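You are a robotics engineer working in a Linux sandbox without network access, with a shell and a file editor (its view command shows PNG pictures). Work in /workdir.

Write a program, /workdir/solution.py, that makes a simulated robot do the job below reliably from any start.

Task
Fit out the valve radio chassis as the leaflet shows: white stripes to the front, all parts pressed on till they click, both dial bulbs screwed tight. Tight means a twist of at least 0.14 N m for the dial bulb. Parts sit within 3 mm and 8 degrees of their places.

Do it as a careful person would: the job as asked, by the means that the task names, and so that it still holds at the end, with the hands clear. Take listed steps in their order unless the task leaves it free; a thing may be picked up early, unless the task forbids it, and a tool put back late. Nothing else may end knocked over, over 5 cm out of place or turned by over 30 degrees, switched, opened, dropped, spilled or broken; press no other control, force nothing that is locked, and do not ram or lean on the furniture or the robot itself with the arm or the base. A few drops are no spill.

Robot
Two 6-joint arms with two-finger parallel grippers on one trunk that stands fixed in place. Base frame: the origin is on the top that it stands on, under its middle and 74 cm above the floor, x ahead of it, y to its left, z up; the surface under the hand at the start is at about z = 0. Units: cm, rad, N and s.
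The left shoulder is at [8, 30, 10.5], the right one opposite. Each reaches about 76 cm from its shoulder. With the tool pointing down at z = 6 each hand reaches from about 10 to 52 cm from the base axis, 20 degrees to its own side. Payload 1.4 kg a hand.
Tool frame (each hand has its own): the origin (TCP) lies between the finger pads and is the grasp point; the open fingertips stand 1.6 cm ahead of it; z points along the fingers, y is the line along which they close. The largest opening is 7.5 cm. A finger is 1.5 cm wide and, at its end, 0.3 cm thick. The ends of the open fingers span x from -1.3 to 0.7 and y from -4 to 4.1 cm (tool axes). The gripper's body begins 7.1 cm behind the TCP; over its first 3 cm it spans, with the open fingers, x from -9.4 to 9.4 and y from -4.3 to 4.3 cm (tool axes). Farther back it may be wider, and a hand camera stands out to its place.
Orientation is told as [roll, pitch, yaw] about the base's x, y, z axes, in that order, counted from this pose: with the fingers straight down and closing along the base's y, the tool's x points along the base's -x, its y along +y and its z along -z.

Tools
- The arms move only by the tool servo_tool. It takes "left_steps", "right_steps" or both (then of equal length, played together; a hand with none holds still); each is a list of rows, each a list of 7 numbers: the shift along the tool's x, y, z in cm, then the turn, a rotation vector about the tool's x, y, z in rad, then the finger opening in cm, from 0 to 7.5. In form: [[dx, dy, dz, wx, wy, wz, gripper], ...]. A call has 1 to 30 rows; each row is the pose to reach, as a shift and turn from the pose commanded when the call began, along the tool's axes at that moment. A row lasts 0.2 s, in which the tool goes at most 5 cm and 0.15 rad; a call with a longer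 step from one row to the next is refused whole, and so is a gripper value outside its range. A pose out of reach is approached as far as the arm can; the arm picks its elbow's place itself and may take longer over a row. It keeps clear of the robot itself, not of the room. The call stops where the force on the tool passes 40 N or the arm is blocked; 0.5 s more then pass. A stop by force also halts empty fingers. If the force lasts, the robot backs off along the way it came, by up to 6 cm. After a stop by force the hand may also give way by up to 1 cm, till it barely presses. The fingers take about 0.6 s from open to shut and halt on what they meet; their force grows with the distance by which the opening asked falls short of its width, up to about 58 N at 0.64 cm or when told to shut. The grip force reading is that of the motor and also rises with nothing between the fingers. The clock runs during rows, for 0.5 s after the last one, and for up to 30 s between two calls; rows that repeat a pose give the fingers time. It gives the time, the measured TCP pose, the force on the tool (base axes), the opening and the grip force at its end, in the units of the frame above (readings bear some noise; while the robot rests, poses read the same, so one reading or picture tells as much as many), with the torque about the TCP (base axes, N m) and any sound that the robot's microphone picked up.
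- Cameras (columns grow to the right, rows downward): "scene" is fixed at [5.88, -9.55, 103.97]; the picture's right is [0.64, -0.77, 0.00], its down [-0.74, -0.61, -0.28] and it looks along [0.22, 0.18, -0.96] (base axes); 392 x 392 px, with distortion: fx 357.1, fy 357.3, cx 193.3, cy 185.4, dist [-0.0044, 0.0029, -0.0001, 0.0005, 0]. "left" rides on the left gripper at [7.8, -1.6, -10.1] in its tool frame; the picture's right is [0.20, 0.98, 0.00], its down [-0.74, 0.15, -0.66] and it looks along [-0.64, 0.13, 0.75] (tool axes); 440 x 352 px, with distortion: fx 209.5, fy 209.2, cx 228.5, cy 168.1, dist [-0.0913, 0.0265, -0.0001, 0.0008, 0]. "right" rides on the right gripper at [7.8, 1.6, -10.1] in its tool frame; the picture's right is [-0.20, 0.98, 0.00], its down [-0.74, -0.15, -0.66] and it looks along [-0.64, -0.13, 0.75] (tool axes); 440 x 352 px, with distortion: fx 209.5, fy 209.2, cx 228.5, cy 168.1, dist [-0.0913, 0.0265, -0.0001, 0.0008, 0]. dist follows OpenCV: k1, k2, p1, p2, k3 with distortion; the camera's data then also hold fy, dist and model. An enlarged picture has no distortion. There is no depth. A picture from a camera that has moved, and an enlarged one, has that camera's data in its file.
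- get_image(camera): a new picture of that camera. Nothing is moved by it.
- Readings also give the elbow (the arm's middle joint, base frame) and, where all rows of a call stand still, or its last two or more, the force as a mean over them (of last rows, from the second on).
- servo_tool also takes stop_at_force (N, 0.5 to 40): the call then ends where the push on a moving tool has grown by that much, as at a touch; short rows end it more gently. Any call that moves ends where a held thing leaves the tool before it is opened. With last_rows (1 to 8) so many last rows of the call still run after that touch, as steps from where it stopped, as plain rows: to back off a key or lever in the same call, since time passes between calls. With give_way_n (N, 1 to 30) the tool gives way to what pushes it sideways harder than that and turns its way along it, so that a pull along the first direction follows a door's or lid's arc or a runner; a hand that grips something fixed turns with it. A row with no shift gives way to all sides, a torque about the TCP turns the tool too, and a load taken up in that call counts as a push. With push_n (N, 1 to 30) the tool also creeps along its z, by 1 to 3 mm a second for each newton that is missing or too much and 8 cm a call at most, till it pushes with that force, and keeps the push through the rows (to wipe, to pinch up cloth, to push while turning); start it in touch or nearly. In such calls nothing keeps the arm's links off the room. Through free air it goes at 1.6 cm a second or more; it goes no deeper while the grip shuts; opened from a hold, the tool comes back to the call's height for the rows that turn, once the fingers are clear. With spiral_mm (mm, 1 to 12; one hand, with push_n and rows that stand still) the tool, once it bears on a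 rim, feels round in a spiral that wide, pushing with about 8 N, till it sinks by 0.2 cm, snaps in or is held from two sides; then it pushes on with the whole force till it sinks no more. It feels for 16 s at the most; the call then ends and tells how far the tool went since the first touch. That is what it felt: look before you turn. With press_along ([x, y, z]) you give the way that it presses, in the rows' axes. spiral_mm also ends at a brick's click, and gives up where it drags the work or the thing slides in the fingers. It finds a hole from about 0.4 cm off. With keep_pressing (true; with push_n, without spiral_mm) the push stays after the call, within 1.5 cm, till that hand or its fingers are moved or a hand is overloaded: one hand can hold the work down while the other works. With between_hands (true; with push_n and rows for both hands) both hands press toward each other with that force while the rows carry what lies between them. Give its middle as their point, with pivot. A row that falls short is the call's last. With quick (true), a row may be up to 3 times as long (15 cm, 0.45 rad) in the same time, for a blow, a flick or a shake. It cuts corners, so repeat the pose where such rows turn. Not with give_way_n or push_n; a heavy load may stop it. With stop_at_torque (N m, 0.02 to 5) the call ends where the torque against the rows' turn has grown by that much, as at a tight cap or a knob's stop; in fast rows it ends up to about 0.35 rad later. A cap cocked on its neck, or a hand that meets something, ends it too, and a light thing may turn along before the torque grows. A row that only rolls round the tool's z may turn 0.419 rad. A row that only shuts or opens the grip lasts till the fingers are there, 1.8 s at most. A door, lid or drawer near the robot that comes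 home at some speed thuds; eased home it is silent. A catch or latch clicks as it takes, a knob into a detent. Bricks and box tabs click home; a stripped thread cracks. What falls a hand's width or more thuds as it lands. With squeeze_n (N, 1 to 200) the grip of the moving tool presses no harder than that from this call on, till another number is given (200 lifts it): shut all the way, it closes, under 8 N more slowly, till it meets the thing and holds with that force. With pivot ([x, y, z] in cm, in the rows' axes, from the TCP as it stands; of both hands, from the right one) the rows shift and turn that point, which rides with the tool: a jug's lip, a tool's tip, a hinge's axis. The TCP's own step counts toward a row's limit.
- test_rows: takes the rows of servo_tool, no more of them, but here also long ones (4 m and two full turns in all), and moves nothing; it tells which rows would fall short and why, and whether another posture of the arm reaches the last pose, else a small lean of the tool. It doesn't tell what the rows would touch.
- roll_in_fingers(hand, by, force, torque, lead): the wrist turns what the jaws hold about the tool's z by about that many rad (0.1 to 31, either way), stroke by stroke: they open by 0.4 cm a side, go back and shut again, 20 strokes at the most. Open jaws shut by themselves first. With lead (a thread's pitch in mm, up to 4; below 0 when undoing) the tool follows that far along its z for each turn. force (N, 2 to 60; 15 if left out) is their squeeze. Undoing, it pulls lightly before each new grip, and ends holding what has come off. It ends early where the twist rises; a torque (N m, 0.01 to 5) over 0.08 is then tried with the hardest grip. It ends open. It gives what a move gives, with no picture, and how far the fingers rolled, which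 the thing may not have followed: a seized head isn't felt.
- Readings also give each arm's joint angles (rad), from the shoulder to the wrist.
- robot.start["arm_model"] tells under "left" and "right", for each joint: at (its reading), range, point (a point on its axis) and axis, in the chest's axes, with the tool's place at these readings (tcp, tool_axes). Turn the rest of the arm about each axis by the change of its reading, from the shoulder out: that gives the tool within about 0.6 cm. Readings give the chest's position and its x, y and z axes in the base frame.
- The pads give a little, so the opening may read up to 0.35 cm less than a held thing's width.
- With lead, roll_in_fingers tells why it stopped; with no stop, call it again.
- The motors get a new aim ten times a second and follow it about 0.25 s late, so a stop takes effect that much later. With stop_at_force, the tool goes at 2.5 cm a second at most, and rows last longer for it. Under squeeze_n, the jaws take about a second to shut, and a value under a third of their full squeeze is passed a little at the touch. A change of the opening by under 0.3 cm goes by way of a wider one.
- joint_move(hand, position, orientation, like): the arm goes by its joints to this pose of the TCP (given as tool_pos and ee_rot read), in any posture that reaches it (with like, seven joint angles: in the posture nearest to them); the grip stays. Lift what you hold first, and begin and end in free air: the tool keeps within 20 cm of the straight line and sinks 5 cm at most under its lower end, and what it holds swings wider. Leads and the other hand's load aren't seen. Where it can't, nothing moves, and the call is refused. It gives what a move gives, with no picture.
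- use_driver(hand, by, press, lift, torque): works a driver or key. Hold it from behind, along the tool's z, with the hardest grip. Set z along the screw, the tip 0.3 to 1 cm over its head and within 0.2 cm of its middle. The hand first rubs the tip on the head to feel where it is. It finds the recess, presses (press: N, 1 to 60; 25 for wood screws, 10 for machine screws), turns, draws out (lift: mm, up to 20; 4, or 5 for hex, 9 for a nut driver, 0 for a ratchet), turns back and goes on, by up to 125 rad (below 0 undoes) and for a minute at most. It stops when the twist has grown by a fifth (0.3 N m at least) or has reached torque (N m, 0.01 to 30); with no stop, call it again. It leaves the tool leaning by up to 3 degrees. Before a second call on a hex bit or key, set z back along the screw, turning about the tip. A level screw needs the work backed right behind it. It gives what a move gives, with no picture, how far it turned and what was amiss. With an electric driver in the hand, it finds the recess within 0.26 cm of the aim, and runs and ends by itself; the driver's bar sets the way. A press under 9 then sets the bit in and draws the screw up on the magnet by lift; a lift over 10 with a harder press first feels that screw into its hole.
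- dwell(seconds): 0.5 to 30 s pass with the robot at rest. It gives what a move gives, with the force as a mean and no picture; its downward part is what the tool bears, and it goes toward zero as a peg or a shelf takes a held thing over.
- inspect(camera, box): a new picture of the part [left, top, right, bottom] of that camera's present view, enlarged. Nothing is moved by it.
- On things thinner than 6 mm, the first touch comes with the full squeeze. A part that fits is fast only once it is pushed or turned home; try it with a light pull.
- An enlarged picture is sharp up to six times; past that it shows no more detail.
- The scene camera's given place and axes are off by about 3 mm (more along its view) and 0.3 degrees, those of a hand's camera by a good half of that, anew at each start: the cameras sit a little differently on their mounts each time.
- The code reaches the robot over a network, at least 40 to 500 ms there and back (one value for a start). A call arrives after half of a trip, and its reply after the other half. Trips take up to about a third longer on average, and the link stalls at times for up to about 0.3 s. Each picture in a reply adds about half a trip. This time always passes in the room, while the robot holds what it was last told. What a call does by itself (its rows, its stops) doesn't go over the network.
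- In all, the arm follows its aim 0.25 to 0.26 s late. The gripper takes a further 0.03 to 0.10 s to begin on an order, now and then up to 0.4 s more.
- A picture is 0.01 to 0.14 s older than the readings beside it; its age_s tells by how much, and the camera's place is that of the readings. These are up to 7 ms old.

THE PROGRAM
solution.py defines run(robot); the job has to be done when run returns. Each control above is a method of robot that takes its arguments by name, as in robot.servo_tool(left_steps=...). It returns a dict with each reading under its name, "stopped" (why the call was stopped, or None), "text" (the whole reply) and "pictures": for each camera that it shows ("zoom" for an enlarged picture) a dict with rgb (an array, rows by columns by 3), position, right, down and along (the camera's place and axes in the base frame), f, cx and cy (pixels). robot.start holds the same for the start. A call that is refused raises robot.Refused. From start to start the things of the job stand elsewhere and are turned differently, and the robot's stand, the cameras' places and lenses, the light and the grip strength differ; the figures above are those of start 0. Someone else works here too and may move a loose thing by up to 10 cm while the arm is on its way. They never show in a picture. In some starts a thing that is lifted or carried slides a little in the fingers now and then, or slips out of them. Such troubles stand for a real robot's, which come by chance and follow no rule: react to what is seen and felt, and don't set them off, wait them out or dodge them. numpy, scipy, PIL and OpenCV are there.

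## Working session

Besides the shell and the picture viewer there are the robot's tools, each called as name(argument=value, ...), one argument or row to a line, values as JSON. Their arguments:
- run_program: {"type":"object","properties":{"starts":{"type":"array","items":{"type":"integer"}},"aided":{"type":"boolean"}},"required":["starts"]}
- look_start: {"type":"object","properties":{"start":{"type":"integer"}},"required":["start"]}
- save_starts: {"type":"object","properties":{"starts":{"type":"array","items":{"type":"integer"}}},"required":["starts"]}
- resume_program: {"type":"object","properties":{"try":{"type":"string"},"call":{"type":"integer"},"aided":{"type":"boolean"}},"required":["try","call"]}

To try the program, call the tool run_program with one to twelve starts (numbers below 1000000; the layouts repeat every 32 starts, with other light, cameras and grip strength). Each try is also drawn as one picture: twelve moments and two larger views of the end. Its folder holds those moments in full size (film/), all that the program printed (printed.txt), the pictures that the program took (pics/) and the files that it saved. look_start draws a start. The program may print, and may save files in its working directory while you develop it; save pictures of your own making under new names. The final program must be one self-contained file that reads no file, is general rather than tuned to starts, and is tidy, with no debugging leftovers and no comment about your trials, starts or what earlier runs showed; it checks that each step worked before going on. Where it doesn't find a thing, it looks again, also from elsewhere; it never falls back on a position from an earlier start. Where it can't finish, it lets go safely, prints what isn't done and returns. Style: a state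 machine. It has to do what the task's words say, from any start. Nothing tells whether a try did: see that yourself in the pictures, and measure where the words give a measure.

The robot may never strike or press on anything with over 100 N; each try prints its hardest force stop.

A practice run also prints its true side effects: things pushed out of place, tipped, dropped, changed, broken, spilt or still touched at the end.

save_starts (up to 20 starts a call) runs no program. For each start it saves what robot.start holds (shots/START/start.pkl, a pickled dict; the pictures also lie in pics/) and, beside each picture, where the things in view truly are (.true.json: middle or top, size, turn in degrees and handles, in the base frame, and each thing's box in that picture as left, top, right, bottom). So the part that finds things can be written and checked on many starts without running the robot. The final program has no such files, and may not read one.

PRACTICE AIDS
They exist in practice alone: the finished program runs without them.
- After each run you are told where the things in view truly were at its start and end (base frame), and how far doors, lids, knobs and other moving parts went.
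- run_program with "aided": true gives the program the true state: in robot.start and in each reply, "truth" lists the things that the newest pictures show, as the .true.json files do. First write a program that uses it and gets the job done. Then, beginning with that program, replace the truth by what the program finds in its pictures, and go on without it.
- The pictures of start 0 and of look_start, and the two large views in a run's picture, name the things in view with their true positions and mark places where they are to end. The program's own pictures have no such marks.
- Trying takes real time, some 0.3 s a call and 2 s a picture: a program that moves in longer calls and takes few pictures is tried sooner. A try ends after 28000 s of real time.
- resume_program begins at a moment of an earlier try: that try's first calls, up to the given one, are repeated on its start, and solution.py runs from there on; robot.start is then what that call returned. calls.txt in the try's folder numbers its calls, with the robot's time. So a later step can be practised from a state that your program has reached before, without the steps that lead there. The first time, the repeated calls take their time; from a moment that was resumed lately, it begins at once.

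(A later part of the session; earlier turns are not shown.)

```bash
cd /workdir && cat src/c_models.py src/f_bench.py
```

```text
# ---------------------------------------------------------------- the kit
PLATE, BAKELITE, CHARCOAL, WHITE, BLACK = (135, 138, 130), (70, 45, 36), (48, 46, 42), (230, 225, 215), (14, 12, 10)
FORMER, METAL, BRASS, VALVE_BASE = (150, 95, 50), (185, 185, 178), (190, 150, 50), (40, 37, 35)
ORANGE, PAPER, RUST = (232, 122, 55), (232, 220, 198), (125, 68, 35)
PINS = ((0.98, 0), (0, 0.8), (0, -0.8), (-0.65, 0))
BOARD_TOP, DECK, SOCKET_TOP, HOLDER_TOP = 2.0, 4.22, 5.92, 5.82
BACK_ROW, MIDDLE_ROW, FRONT_ROW = 7.2, 0.4, -7.3


def block_at(low, high):
    """A box as the arm's planning knows it: pose, half sizes and whether it is round."""
    low, high = np.array(low, float), np.array(high, float)
    return pose(p=(low + high) / 2), (high - low) / 2, False


def post_at(x, y, radius, bottom, top):
    return pose(p=(x, y, (bottom + top) / 2)), np.array([radius, radius, (top - bottom) / 2]), True


def placed(bulk, T):
    return [(T @ P, half, is_round) for P, half, is_round in bulk]


def chassis_model():
    s, bulk = Shape(), [block_at((-10.5, -16.5, 0), (10.5, 16.5, DECK)), block_at((4.9, -16.0, 0), (10.0, -10.0, 8.85))]
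    s.box((-10.37, -16.4, 0), (10.37, 16.4, DECK), None, 0.25, foot=False)
    s.box((5.04, -15.83, DECK), (9.76, -10.15, 8.77), CHARCOAL, 0.5, foot=False)
    labels = [(4.35, 13.5, (200, 200, 195)), (4.35, 7.2, (62, 85, 135)), (4.35, 1.0, (62, 85, 135)), (4.35, -5.6, (70, 70, 66)),
              (-2.45, 14.0, (70, 130, 80)), (-2.45, 8.4, (180, 70, 62)), (-2.45, 2.8, (200, 160, 55)),
              (-2.45, -2.8, (180, 70, 62)), (-2.45, -8.4, (115, 75, 135)), (-2.45, -14.0, (175, 135, 70)),
              (-9.25, 14.0, (205, 115, 70)), (-9.25, -14.0, (220, 205, 160))]
    for x, y, colour in labels:
        s.label(x, y, DECK, 0.9, 1.4, colour, PLATE, 1.5)
    sockets = [(BACK_ROW, 13.5, False), (BACK_ROW, -5.6, False)] + [(MIDDLE_ROW, 14 - 5.6 * k, k % 2 == 0) for k in range(6)]
    for x, y, ringed in sockets:
        r, z = 1.74 if ringed else 1.89, SOCKET_TOP
        if ringed:
            s.lathe(x, y, [(1.95, DECK, None, None), (1.95, 5.07, None, None)], 0.5)
        s.lathe(x, y, [(r, 5.07 if ringed else DECK, BAKELITE, False), (r, z, BAKELITE, False)])
        for dx, dy in PINS:
            s.disc(x + dx, y + dy, z, 0.29, BLACK, BAKELITE, 0.5)
        s.patch([(x - r, y - 0.17, z), (x - 1.09, y - 0.17, z), (x - 1.09, y + 0.17, z), (x - r, y + 0.17, z)],
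                WHITE, BAKELITE, sides=(0, 1, 2))
        bulk.append(post_at(x, y, 1.9, DECK, z))
    for y in (7.2, 1.0):
        s.lathe(BACK_ROW, y, [(1.67, DECK, CHARCOAL, False), (1.67, SOCKET_TOP, CHARCOAL, False)])
        s.disc(BACK_ROW, y, SOCKET_TOP, 0.48, BLACK, CHARCOAL, 0.5)
        bulk.append(post_at(BACK_ROW, y, 1.7, DECK, SOCKET_TOP))
    for side in (1, -1):
        low, high = (FRONT_ROW - 1.0, 14 * side - 1.8, DECK), (FRONT_ROW + 1.0, 14 * side + 1.8, SOCKET_TOP)
        s.box(low, high, CHARCOAL)
        for dy in (0.95, -0.95):
            s.disc(FRONT_ROW, 14 * side + dy, SOCKET_TOP, 0.32, BLACK, CHARCOAL, 0.5)
        s.lathe(FRONT_ROW, 9.6 * side, [(0.83, DECK, None, None), (0.83, HOLDER_TOP, None, True)])
        s.disc(FRONT_ROW, 9.6 * side, HOLDER_TOP, 0.5, None, None)
        bulk += [block_at(low, high), post_at(FRONT_ROW, 9.6 * side, 0.8, DECK, HOLDER_TOP)]
    for y in (4.9, 0, -4.9):
        s.lathe(FRONT_ROW, y, [(0.28, 4.7, BRASS, None), (0.28, 5.6, BRASS, False)], sides=16)
        bulk += [post_at(FRONT_ROW, y, 0.3, DECK, 5.7), post_at(FRONT_ROW, y, 0.7, DECK, 4.6)]
    return s.done(), bulk


CHASSIS, CHASSIS_BULK = chassis_model()


class Furniture:
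    """Something that stands by the chassis, about at `usual`. `top` is the half size and height of a flat top."""

    def __init__(self, name, shape, bulk, usual, top=None):
        self.name, self.shape, self.bulk, self.usual, self.top = name, shape.done(), bulk, pose(p=usual), top


def add_ground(s, length, width, z, colour):
    """Spots just inside the edge of an oblong top, and on the mat just outside it."""
    edge = circle(32) / np.abs(circle(32)).max(1, keepdims=True)
    s.tint(edge * (length - 0.6, width - 0.6, 0) + z * EZ, EZ, colour)
    s.tint(edge * (length + 1.0, width + 1.0, 0), EZ, MAT)


def plank(name, usual, holes):
    s = Shape()
    s.box((-15.88, -6.62, 0), (15.88, 6.62, BOARD_TOP - 0.04), WOOD)
    for radius, places in holes.items():
        for x, y in places:
            s.disc(x, y, BOARD_TOP, radius, CHARCOAL, WOOD)
    add_ground(s, 15.9, 6.7, BOARD_TOP, WOOD)
    return Furniture(name, s, [block_at((-16, -6.7, 0), (16, 6.7, BOARD_TOP))], usual, (16, 6.7, BOARD_TOP))


def tray(usual):
    s, a, b, z = Shape(), 8.0, 6.5, 2.5
    s.patch([(a, 0.8 - b, z), (a, b - 0.8, z), (a - 0.8, b, z), (0.8 - a, b, z), (-a, b - 0.8, z), (-a, 0.8 - b, z),
             (0.8 - a, -b, z), (a - 0.8, -b, z)], ORANGE, MAT)
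    s.bodies.append(box_planes((-a, -b, 0), (a, b, z)))
    add_ground(s, a, b, z, ORANGE)
    walls = [block_at((-a, y - 0.3, 0), (a, y + 0.3, z)) for y in (0.3 - b, b - 0.3)]
    return Furniture("tray", s, walls + [block_at((x - 0.3, -b, 0), (x + 0.3, b, z)) for x in (0.3 - a, a - 0.3)], usual)


def speaker_basket(usual):
    s = Shape()
    s.lathe(0, 0, [(4.6, 0, RUST, False), (4.6, 0.25, RUST, False), (2.13, 2.6, RUST, None), (2.13, 4.13, RUST, True)])
    s.lid(1.5, 4.13, RUST)
    s.tint(4.2 * circle(12) + 0.5 * EZ, EZ, RUST)
    s.tint(5.3 * circle(12), EZ, MAT)
    return Furniture("speaker basket", s, [post_at(0, 0, r, 0, z) for r, z in ((4.6, 1.0), (3.7, 2.0), (2.6, 4.2))], usual)


def leaflet(usual):
    s, lean = Shape(), pose(rot_y(0.525))
    s.patch(apply(lean, [(0, 21.1, 0.5), (0, -21.1, 0.5), (0, -21.1, 30.6), (0, 21.1, 30.6)]), PAPER, None)
    s.bodies += [box_planes((0.05, -21.1, 0), (0.5, 21.1, 30.6)) @ inv(lean), box_planes((1.0, -21.1, 0), (15, 21.1, 0.5))]
    rim = [(0, y, 1.0) for y in range(-20, 21, 4)] + [(0, y, z) for y in (-20.6, 20.6) for z in range(2, 20, 3)]
    s.tint(apply(lean, rim), -lean[:3, 0], PAPER)
    s.tint([(-0.6, y, 0) for y in range(-20, 21, 4)] + [(x, y, 0) for y in (-22, 22) for x in range(0, 12, 2)], EZ, MAT)
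    return Furniture("leaflet", s, placed([block_at((-0.05, -21.2, 0), (13, 21.2, 30.8))], lean), usual)


COIL_HOLES, BLOCK_HOLES, BULB_HOLES = [(12.8, 3.5), (12.8, -3.5), (6.4, 3.5)], [(0, 3.5), (0, -3.5)], [(-6.4, 3.5), (-6.4, -3.5)]
VALVE_HOLES, CAPACITOR_HOLES = [(6.4, 3.5)] + BLOCK_HOLES + BULB_HOLES, [(12.8, -3.5), (6.4, -3.5)]
BOARD = plank("board", (5.0, -25.6, 0), {1.15: COIL_HOLES, 0.55: BULB_HOLES, 0.27: [(x, y + d) for x, y in BLOCK_HOLES for d in (0.95, -0.95)]})
RACK = plank("rack", (4.0, 26.0, 0), {1.15: VALVE_HOLES, 0.5: CAPACITOR_HOLES})
FURNITURE = [leaflet((23.5, 0, 0)), leaflet((23.9, -61.0, 0)), BOARD, RACK, tray((-1.5, -42.5, 0)), speaker_basket((14.6, -42.6, 0))]


# ---------------------------------------------------------------- the parts
# A part's origin is the middle of its body's underside; z runs up its axis and -x through its stripe.
AZIMUTHS = 24
LYING = rot_y(np.pi / 2)


class Kind:
    """A kind of part: how it looks, how it may lie, and where it may be held.

    Going to its seat, it is among other things from `rise` above it, has to be well aligned from `entry` above it,
    and is pressed on with `push` at the most.
    """

    def __init__(self, name, shape, colour, middle, profile, tail, heights, backs, turns=AZIMUTHS, stripe=None):
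        self.name, self.shape, self.colour, self.middle = name, shape.done(), colour, np.array([0, 0, middle])
        self.radius, self.top, self.tail = max(r for r, _ in profile), profile[-1][1], tail
        self.heights, self.backs, self.turns = heights, backs, turns
        self.entry, self.rise, self.lift, self.push = tail, tail, max(tail + 0.4, 1.3), 24
        self.stripe = None if stripe is None else np.array(stripe, float)
        self.bulk = [post_at(0, 0, r, low, high) for (r, high), low in zip(profile, [-tail] + [z for _, z in profile])]
        levels = np.linspace(self.radius - tail, self.top - self.radius, 4)
        self.balls = np.array([(0, 0, z, self.radius) for z in levels])
        self.widths = np.full(AZIMUTHS, 2 * self.radius)
        self.lying = pose(LYING, self.radius * EZ)
        self.stands, self.holes = True, (None, [])
        self.pinches = [((0, 0, z), EY, 2 * self.radius) for z in np.linspace(0.2, 0.8, 5) * self.top]

    def rests(self, upright):
        """How it stands or lies on a level, turned every way that looks different, its middle over the origin."""
        turns = pose(rot_z(np.arange(AZIMUTHS) * 2 * np.pi / AZIMUTHS))
        poses = pose(p=[self.tail * EZ]) if upright else turns @ self.lying
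        return shifted(poses, -apply(poses, self.middle)[:, 0] * (1, 1, 0))


def add_pins(s, places, radius, length, weight=1.0):
    for x, y in places:
        s.lathe(x, y, [(radius - 0.08, -length, None, False), (radius, 0.15 - length, None, None), (radius, 0, None, None)], weight, 16)


def valve(name, colour, glass, height):
    s = Shape()
    s.lathe(0, 0, [(1.525, 0, VALVE_BASE, False), (1.525, 2.15, VALVE_BASE, True)])
    s.lathe(0, 0, [(r, z, colour, False if k else None) for k, (r, z) in enumerate(glass)])
    s.patch([(-1.55, 0.18, 0.07), (-1.55, -0.18, 0.07), (-1.55, -0.18, 2.05), (-1.55, 0.18, 2.05)], WHITE, VALVE_BASE, 2.0)
    add_pins(s, PINS, 0.16, 1.5)
    radii, levels = np.array(glass).T
    s.band(1.525, [1.0], VALVE_BASE)
    for z in (4.0, 6.0, 7.5):
        s.band(np.interp(z, levels, radii), [z], colour or (115, 112, 98))
    s.lid(0.7, levels[-1] - 0.2, colour or (115, 112, 98))
    profile = [(1.1, 0), (1.6, 3.0), (radii.max(), levels[-1] - 1.0), (1.35, levels[-1])]
    stripe = [(-1.55, 0, z, -1, 0, 0) for z in (0.45, 1.05, 1.65)]
    kind = Kind(name, s, colour or VALVE_BASE, 6.0 if colour else 1.0, profile, 1.5, [height], [0, 0.5], 1, stripe)
    kind.stands, kind.holes = False, (RACK, VALVE_HOLES)
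    return kind


def coil(name, colour):
    s = Shape()
    s.lathe(0, 0, [(1.48, 0, FORMER, True), (1.48, 1.45, colour, None), (1.55, 1.5, colour, True), (1.55, 3.95, colour, True),
                   (1.48, 4.0, FORMER, None), (1.48, 4.5, FORMER, False), (1.38, 4.58, FORMER, False)])
    s.disc(0, 0, 4.6, 1.33, colour, FORMER)
    s.patch([(-1.42, -0.165, 4.62), (-0.47, -0.165, 4.62), (-0.47, 0.165, 4.62), (-1.42, 0.165, 4.62)], WHITE, colour, 2.0, (0, 1, 2))
    s.patch([(-1.5, 0.165, 0.07), (-1.5, -0.165, 0.07), (-1.5, -0.165, 1.4), (-1.5, 0.165, 1.4)], WHITE, FORMER, 1.0, (1, 3))
    add_pins(s, PINS, 0.16, 1.5)
    s.band(1.55, [2.0, 3.4], colour)
    s.band(1.48, [0.6], FORMER)
    s.lid(0.8, 4.6, colour)
    return Kind(name, s, colour, 3.0, [(1.1, 0), (1.55, 4.6)], 1.5, [3.2], [0, 0.5], 1, [(x, 0, 4.62, 0, 0, 1) for x in (-0.8, -1.0, -1.2)])


def capacitor(name, colour):
    s = Shape()
    s.lathe(0, 0, [(1.39, 0, None, True), (1.39, 0.47, None, None), (1.5, 0.52, METAL, True), (1.5, 1.4, colour, True),
                   (1.5, 6.0, METAL, True), (1.5, 6.65, None, False), (1.35, 6.8, None, True)])
    add_pins(s, [(0, 0)], 0.4, 1.5)
    s.band(1.5, [1.9, 3.7, 5.5], colour)
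    s.band(1.5, [0.9], METAL)
    s.band(0.4, [-0.8], METAL)
    kind = Kind(name, s, colour, 3.7, [(0.4, 0), (1.5, 6.8)], 1.5, [4.2, 5.4], [0, 0.5])
    kind.stands, kind.holes = False, (RACK, CAPACITOR_HOLES)
    return kind


def can(name):
    s = Shape()
    s.lathe(0, 0, [(2.2, 0, None, False), (2.2, 7.0, None, True), (2.02, 7.2, None, True)])
    s.lid(0.7, 7.2, WHITE)
    s.lid(1.8, 7.2, WHITE)
    s.band(2.2, [5.5], (150, 145, 130))
    kind = Kind(name, s, WHITE, 7.2, [(2.2, 7.2)], 0, [6.3], [0, 0.5])
    kind.entry, kind.rise, kind.push = 0.9, 6.3, 12
    return kind


def knob(name, colour, radius):
    s = Shape()
    s.lathe(0, 0, [(radius, 0, colour, False), (radius, 1.68, colour, False), (radius - 0.19, 1.9, colour, True)])
    s.band(radius, [0.9], colour)
    s.lid(0.7 * radius, 1.9, colour)
    kind = Kind(name, s, colour, 1.2, [(radius, 1.9)], 0, [1.0], [0.9, 1.15])
    kind.entry, kind.rise, kind.push = 1.05, 1.05, 12
    kind.balls = np.c_[(radius - 0.8) * circle(6) + 0.95 * EZ, np.full(6, 0.95)]
    return kind


def bulb(name, colour):
    s = Shape()
    s.lathe(0, 0, [(0.46, -0.9, None, False), (0.46, 0, None, None)], sides=16)
    s.lathe(0, 0, [(0.45, 0, None, False), (0.75, 0.45, None, False), (0.75, 1.6, None, False), (0.55, 2.08, None, False),
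                   (0.2, 2.3, None, False)])
    s.band(0.75, [1.2], colour)
    s.lid(0.4, 2.15, colour)
    s.band(0.46, [-0.5], BRASS)
    kind = Kind(name, s, colour, 1.2, [(0.46, 0), (0.75, 2.3)], 0.9, [1.3], [0.8, 1.0, 1.2])
    kind.stands, kind.holes, kind.entry = False, (BOARD, BULB_HOLES), 0.72
    return kind


def block(name, colour):
    s = Shape()
    s.box((-0.67, -1.56, 0), (0.67, 1.56, 1.9), colour)
    add_pins(s, [(0, 0.95), (0, -0.95)], 0.18, 1.5, 0.5)
    s.tint([(0, y, z) for y in (0.95, -0.95) for z in (-0.6, -1.1)], EX, METAL)
    s.tint([(0, y, z) for y in (0.95, -0.95) for z in (-0.6, -1.1)], -EX, METAL)
    for side in (1, -1):
        s.tint([(0.7 * side, y, z) for y in (-1.1, 0, 1.1) for z in (0.45, 1.45)], side * EX, colour)
        s.tint([(0, 1.6 * side, z) for z in (0.5, 1.4)], side * EY, colour)
        s.tint([(0, y, 0.95 + 0.95 * side) for y in (-0.4, 0.4)], side * EZ, colour)
    kind = Kind(name, s, colour, 0.95, [(1.8, 1.9)], 1.5, [0.8, 1.0], [0.95, 1.15, 1.35, 1.55], 2)
    kind.bulk = [block_at((-0.8, -1.6, 0), (0.8, 1.6, 1.9)), block_at((-0.2, -1.16, -1.5), (0.2, 1.16, 0))]
    kind.balls = np.array([(0, y, z, r) for y in (-0.96, 0.96) for z, r in ((0.95, 1.05), (-1.2, 0.3))])
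    kind.widths, kind.lying, kind.stands = np.array([3.2, 1.6, 3.2, 1.6]), pose(LYING, 0.72 * EZ), False
    kind.pinches = [((0, 0, z), EY, 3.2) for z in (0.25, 0.7, 1.2, 1.65)] + [((0, y, 0.23), EZ, 3.35) for y in (0.95, -0.95)]
    kind.holes = BOARD, BLOCK_HOLES
    return kind


STRAIGHT_GLASS = ((1.44, 2.15), (1.70, 3.2), (1.70, 7.55), (1.14, 8.62), (0.37, 9.0))
RED_VALVE = valve("red valve", (165, 45, 38), STRAIGHT_GLASS, 6.8)
GOLD_VALVE = valve("gold valve", (175, 130, 55), STRAIGHT_GLASS, 6.8)
BLACK_VALVE = valve("black valve", (52, 49, 46), ((1.41, 2.15), (1.45, 3.2), (2.1, 6.65), (2.06, 7.7), (1.43, 8.97), (0.43, 9.4)), 7.4)
CLEAR_VALVE = valve("clear valve", None, ((1.4, 2.15), (1.5, 3.25), (2.05, 6.0), (1.95, 6.8), (1.36, 8.26), (1.34, 9.15), (0.5, 9.9)), 6.6)
GREEN_COIL, YELLOW_COIL = coil("green coil", (65, 140, 65)), coil("yellow coil", (225, 180, 45))
PURPLE_COIL, CAPACITOR = coil("purple coil", (125, 68, 145)), capacitor("capacitor", (65, 95, 160))
BROWN_KNOB, BLACK_KNOB = knob("brown knob", (72, 46, 36), 1.28), knob("black knob", (50, 48, 45), 1.88)
ORANGE_BLOCK, CREAM_BLOCK = block("orange block", ORANGE), block("cream block", (240, 230, 190))
CAN, BULB = can("screening can"), bulb("dial bulb", (218, 202, 160))

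# The leaflet's steps: each part's kind and where its origin goes on the chassis. Low parts come before tall neighbours.
< truncated lines 278-302 >
...r z in (0, top)]))
                       for x, y, r, top in ((0, 0, 5.2, 8), (0, 0, 2.5, 90), (6, 30, 4.5, 14), (6, -30, 4.5, 14))])


class Thing:
    def __init__(self, kind, T):
        self.kind, self.T, self.fitted, self.stripe_seen = kind, T, False, False

    def middle(self):
        return apply(self.T, self.kind.middle)

    def upright(self):
        return self.T[2, 2] > 0.8

    def ends(self):
        return apply(self.T, [(0, 0, -self.kind.tail), (0, 0, self.kind.top)])


class Bench:
    def __init__(self):
        self.chassis, self.furniture, self.parts, self.surveyed = None, [], [], False
        self.mistakes, self.dropped = [], set()

    def things(self, skip=None):
        return [thing for thing in self.furniture + self.parts if thing is not skip]

    def bulk(self, skip=None):
        bulk = TRUNK + ARM_PLATES + [piece for thing in self.things(skip) for piece in placed(thing.kind.bulk, thing.T)]
        if not self.surveyed:
            bulk.append(block_at((-40, -120, -20), (90, 120, 13)))
        if self.chassis is None:
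            return bulk + [block_at((50, -120, 0), (90, 120, 30))]
        if not self.furniture:
            bulk += [piece for kind in FURNITURE for piece in placed(kind.bulk, self.chassis @ kind.usual)]
        beyond = [block_at((42, -120, 0), (60, 120, 90)), block_at((-16, -110, 0), (20, -51, 6)), block_at((-25, 42, 0), (42, 90, 3.0))]
        return bulk + placed(CHASSIS_BULK + beyond, self.chassis)

    def solids(self, skip=None, chassis=True):
        solids = ROBOT_SOLIDS + CHASSIS.solids.at(self.chassis) if chassis and self.chassis is not None else ROBOT_SOLIDS
        return Solids(solids.bodies + [body for thing in self.things(skip) for body in thing.kind.shape.solids.at(thing.T).bodies])

    def level(self, points, rim=0.0):
        """The height of the ground at these points, with the tops taken so much wider than they are."""
        heights = np.zeros(len(points))
        for T, (length, width, z) in [(self.chassis, (10.4, 16.4, DECK))] + [(f.T, f.kind.top) for f in self.furniture if f.kind.top]:
            heights[(np.abs(apply(inv(T), points)[:, :2]) < (length + rim, width + rim)).all(1)] = z
        return heights

    def within(self, points):
        """Whether points lie on the part of the mat where the kit is laid out."""
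        x, y = apply(inv(self.chassis), points)[:, :2].T
        return (points[:, 0] > -9) & (x < 41) & (y > -53) & (y < 42)

    def cells(self, step):
        """Points all over the open bench."""
        cells = apply(self.chassis, grid(-40, 40, -51, 38, step, 1.0))
        cells[:, 2] += self.level(cells)
        taken = Room(TRUNK + [post_at(*base[:2], 6.0, 0, 14) for base in ARM_BASE.values()]
                     + [piece for f in FURNITURE[:2] for piece in placed([block_at((0, -21, 0), (30, 21, 9))], self.chassis @ f.usual)])
        return cells[self.within(cells) & (taken.clearance(np.c_[cells, np.zeros(len(cells))]) > 0)]

    def free_for(self, kind, poses):
        """Whether such a part could be at these poses: nothing else is there, nor was it looked for there in vain."""
        bulk = TRUNK + placed(CHASSIS_BULK, self.chassis) + [piece for other in self.things() for piece in placed(other.kind.bulk, other.T)]
        bulk += [post_at(x, y, 1.5, 0, 20) for other, (x, y, _) in self.mistakes if other is kind]
        return Room(bulk).clearance(moved_balls(poses, np.array([(0, 0, kind.top / 2, 0.0)])))[:, 0] > 0.3

    def plank_under(self, kind, T):
        """The plank in whose holes a part sits at this pose, if it does."""
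        sits = T[2, 2] > 0.8 and abs(T[2, 3] - BOARD_TOP) < 0.6
        return next((thing for thing in self.furniture if sits and thing.kind is kind.holes[0]), None)

    def missing(self, kind):
        return KIT.count(kind) - sum(part.kind is kind for part in self.parts)


# ---------------------------------------------------------------- finding things in pictures
def seek_chassis(view):
    """The best match for the chassis anywhere before the robot."""
    places = grid(12, 44, -44, 60, 8)
    places = places[view.shows(places + DECK * EZ)]
    if not len(places):
        return Fit(np.eye(4))
    scale = view.focal[0] / np.linalg.norm(places - view.camera[:3, 3], axis=1).mean()
    guesses = [pose(rot_z(yaw), place) for place in places for yaw in (-0.15, -0.05, 0.05, 0.15)]
    fit = search_shape(CHASSIS, guesses, view, spread((9, 9, 0.3), (0.01, 0.01, 0.2)), np.clip(5 * scale, 15, 35), level=DECK, tries=6)
    fit.T = pose(rot_z(np.arctan2(fit.T[1, 0], fit.T[0, 0])), fit.T[:3, 3] * (1, 1, 0))
    return fit


def seek_furniture(kind, views, bench):
    """Where a piece of furniture stands: first by its colours, then by its edges."""
    T, rng, blockers = bench.chassis @ kind.usual, np.random.default_rng(0), bench.solids()
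    seen = [view.spot_matches(kind.shape.spots, T[None], blockers)[1].sum() for view in views]
    views = [views[k] for k in np.argsort(seen)[::-1][:8]]
    spots = kind.shape.spots
    swapped = np.c_[spots[:, :6], spots[0, 6:] + MAT - spots[:, 6:]]
    for size in (4.0, 3.0, 2.0, 1.0, 0.5):
        steps = np.vstack([np.zeros(3), size * rng.normal(size=(250, 3))])
        poses = T @ pose(rot_z(0.02 * steps[:, 2]), steps * (1, 1, 0))
        matches, weights = np.concatenate([view.spot_matches(spots, poses, Solids()) for view in views], -1)
        matches -= np.hstack([view.spot_matches(swapped, poses)[0] for view in views])
        T = poses[np.argmax((matches * weights).sum(1) / (weights.sum(1) + 10))]
    return fit_shape(kind.shape, T, views, spread((0.7, 0.7, 0.01), (0.001, 0.001, 0.02)), (8, 5, 3, 2), blockers, count=200).T


def white_balance(views, bench):
    """The gains at which one camera shows the mat in its usual colour."""
    cells, blockers = bench.cells(2), bench.solids()
    cells = cells[bench.level(cells) == 0] * (1, 1, 0)
    colours = np.vstack([sample(view.rgb, view.project(cells)[0][None])[0][view.shows(cells, 4, blockers)] for view in views])
    ratios = colours / (colours.mean(1, keepdims=True) + 1) - np.array(MAT) / np.mean(MAT)
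    colours = colours[np.abs(ratios).max(1) < 0.1]
    return (MAT / np.median(colours, 0)).astype(np.float32) if len(colours) > 30 else np.ones(3, np.float32)


def hunches(kind, view, bench, blockers, rests):
    """Poses at which a picture has the colours of such a part: for each of a few places, the likeliest ways to lie."""
    pixels = 2.0 * np.argwhere(view.paint(kind.colour)[::2, ::2] > 0.45)[:, ::-1]
    poses, ways = [np.zeros((0, 4, 4))], [np.zeros(0)]
    for way, (level, upright) in enumerate(rests if len(pixels) else []):
        rest = kind.rests(upright)
        height = level + apply(rest[0], kind.middle)[2]
        points = np.unique(np.rint(view.on_level(pixels, height) / 0.5), axis=0) * 0.5 * (1, 1, 0) + height * EZ
        points = points[bench.within(points)]
        points = points[(bench.level(points, 0.5) == min(level, DECK)) | (bench.level(points, -0.5) == min(level, DECK))]
        points = points[::len(points) // 1500 + 1]
        points = points[view.shows(points, 4, blockers)]
        points = points[::len(points) * len(rest) // 5000 + 1] * (1, 1, 0) + level * EZ
        poses.append(shifted(rest, points[:, None]).reshape(-1, 4, 4))
        ways.append(np.tile(100 * way + np.arange(len(rest)) // 4, len(points)))
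    poses, ways, chosen = np.concatenate(poses), np.concatenate(ways), []
    if len(poses):
        scores = colour_share(kind, poses, [view])
        centres = apply(poses, kind.middle)[:, 0]
        for _ in range(KIT.count(kind) + 2):
            near = np.flatnonzero((np.linalg.norm(centres - centres[np.argmax(scores)], axis=1) < 3.0) & (scores > 0.2))
            order = near[np.argsort(-scores[near])]
            chosen += list(poses[order[np.sort(np.unique(ways[order], return_index=True)[1])[:6]]])
            scores[near] = 0
    return chosen


def colour_share(kind, poses, views, blockers=None):
    """For each pose: how far the pictures have the part's colours there, and others round about."""
    total, seen = 0.0, 1.0
    size = np.hypot(kind.radius, max(kind.middle[2], kind.top - kind.middle[2])) + 0.5
    for view in views:
        matches, weights = view.spot_matches(kind.shape.spots, poses, blockers)
        centres, depth = view.project(apply(poses, kind.middle)[:, 0])
        ring = centres[:, None] + (size * view.focal[0] / np.maximum(depth, 1))[:, None, None] * circle(12)[:, :2]
        halo = sample(view.paint(kind.colour), ring).mean(1, keepdims=True)
        total, seen = total + ((matches - 0.7 * halo) * weights).sum(1), seen + weights.sum(1)
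    return total / seen


def resting(T, shift, tilt=0.02):
    """The covariance of a part that rests on something, known to so many centimetres."""
    turn = 0.3 * shift if abs(T[2, 2]) < 0.9 else 0.6 * shift
    return spread((shift, shift, 0.1 + 3 * tilt), (tilt, tilt, turn))


def appraise(kind, fit, view, blockers):
    """Makes a fit's score count the part's colours too; tells what share of it is in sight."""
    matches, weights = view.spot_matches(kind.shape.spots, fit.T[None], blockers)
    facing = view.facing(kind.shape.spots, fit.T[None])
    fit.score *= min(1.3 * (matches * weights).sum() / (weights.sum() + 0.3), 1.0)
    return weights.sum() / (facing[facing > 0.2].sum() + 1e-6)


def confirm(kind, T, views, blockers):
    """Fits a part to the pictures that show it best, and scores how far they bear it out."""
    middle = apply(T, kind.middle)
    views = [view for view in views if view.shows(middle[None], 12, blockers)[0]]
    views = sorted(views, key=lambda view: np.linalg.norm(view.camera[:3, 3] - middle) ** 2 / (view.camera[2, 3] - middle[2]))
    steps, weights, scores = [np.zeros(6)], [0.3], [1e-3]
    for view in views[:3]:
        fit = fit_shape(kind.shape, T, [view], resting(T, 0.5, 0.02 if T[2, 2] > 0.9 else 0.06), (5, 3, 2), blockers, count=150)
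        weights.append(appraise(kind, fit, view, blockers) ** 2)
        steps.append(difference(fit.T, T))
        scores.append(fit.score)
        if sum(weights) > 0.9 and max(scores) < 0.05:
            break
    return Fit(nudged(T, np.average(steps, 0, np.multiply(weights, np.square(scores)))), score=np.average(scores, 0, weights))


def candidates(kind, views, bench, anywhere):
    """Fits of a kind of part to the pictures, where such parts are usually laid out or anywhere."""
    blockers, (plank, places, rests) = bench.solids(), USUAL[kind]
    if anywhere:
        levels = (0.0, BOARD_TOP, DECK, SOCKET_TOP) if kind in bench.dropped else (0.0, BOARD_TOP)
        rests = [(level, upright) for level in levels for upright in (True, False)[not kind.stands or level == SOCKET_TOP:]]
    guesses = [thing.T @ pose(p=(x, y, BOARD_TOP)) for thing in bench.furniture if thing.kind is plank for x, y in places]
    guesses = np.array(guesses + [T for view in views for T in hunches(kind, view, bench, blockers, rests)]).reshape(-1, 4, 4)
    if not len(guesses):
        return []
    shares, middles = colour_share(kind, guesses, views, blockers), apply(guesses, kind.middle)[:, 0]
    shares[:len(places)] += 0.1 if rests else 1.0
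    shares[~bench.free_for(kind, guesses)] = -1
    found, wanted = [], bench.missing(kind)
    while shares.max() > 0.05 and len(found) < wanted + 4 and sum(fit.score > 0.3 for fit in found) < wanted:
        near = np.flatnonzero(np.linalg.norm(middles - middles[np.argmax(shares)], axis=1) < 3.0)
        tried = []
        for T in guesses[near[np.argsort(-shares[near])]]:
            if len(tried) < 4 and all(abs(T[2, 3] - U[2, 3]) > 0.3 or T[:3, 2] @ U[:3, 2] < 0.8 for U in tried):
                tried.append(T)
        found.append(max((confirm(kind, T, views, blockers) for T in tried), key=lambda fit: fit.score))
        found[-1].score += 0 if rests else 0.15
        shares[near] = -1
    return found


def seek_parts(views, bench, anywhere=False):
    """Adds to the bench the missing parts that the pictures show: first the plain cases, then those that are left."""
    for least in (0.33, 0.2) if anywhere else (0.33, 0.14):
        found = [(kind, fit) for kind in filter(bench.missing, KINDS) for fit in candidates(kind, views, bench, anywhere)]
        for kind, fit in sorted(found, key=lambda pair: -pair[1].score):
            if fit.score > least and bench.missing(kind) and bench.free_for(kind, fit.T[None])[0]:
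                bench.parts.append(Thing(kind, fit.T))


def levelled(kind, T):
    """The same pose of a lying part, turned about its axis as its symmetry allows till its x points down."""
    if T[2, 2] > 0.8:
        return T
    turn = np.arctan2(-T[2, 1], -T[2, 0])
    return T @ pose(rot_z(np.pi * np.rint(turn / np.pi) if kind.turns == 2 else turn))


def locate(part, view, bench, doubt):
    """Finds a part in a close picture: as it is thought to rest or, failing that, in any other way about there."""
    kind, T, blockers, room = part.kind, part.T, bench.solids(part), Room(bench.bulk(part))
    reach = min(1.6 * view.focal[0] / np.linalg.norm(part.middle() - view.camera[:3, 3]), 90)

    def best(groups, tilt):
        fits = [search_shape(kind.shape, guesses, view, doubt + resting(guesses[0], 0.8, tilt), reach, blockers, count=300) for guesses in groups]
        for fit in fits:
            appraise(kind, fit, view, blockers)
            fit.score *= fit.T[2, 2] > 0.8 or room.clearance(moved_balls(fit.T, kind.balls)).min() > -0.55
        return max(fits, key=Fit.merit)

    turned = shifted(pose(rot_z((np.arange(24) - 6) * np.pi / 12)) @ shifted(T, -part.middle()), part.middle())
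    same = [[T]] if part.upright() else np.split(turned, 2)
    fit = best(same, 0.02)
    if fit.score < 0.3:
        ground = max(part.ends()[:, 2].min() - (0 if part.upright() else kind.lying[2, 3]), 0)
        others = shifted(kind.rests(not part.upright()), part.middle() * (1, 1, 0) + ground * EZ)
        other = best(same + np.array_split(others, min(len(others), 2)), 0.2)
        fit = other if other.merit() > 1.2 * fit.merit() else fit
    return fit


def stripe_turn(part, view, blockers):
    """By how much the stripe of a standing part is turned from where it is thought to be; None if it doesn't show."""
    turns = np.arange(120) * np.pi / 60
    poses, spots = part.T @ pose(rot_z(turns)), part.kind.stripe
    points = apply(poses, spots[:, :3])
    seen = view.shows(points.reshape(-1, 3), 4, blockers).reshape(len(turns), -1) & (view.facing(spots, poses) > 0.2)
    white = (sample(view.rgb, view.project(points)[0]) * view.gain).min(-1)
    steps = white - np.maximum(np.roll(white, 7, 0), np.roll(white, -7, 0))
    votes = np.where(seen.sum(1) >= 2, np.where(seen, steps, np.inf).min(1), 0)
    votes = sum(np.roll(votes, k) for k in (-1, 0, 1)) / 3
    return turns[np.argmax(votes)] if votes.max() > 30 else None
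```

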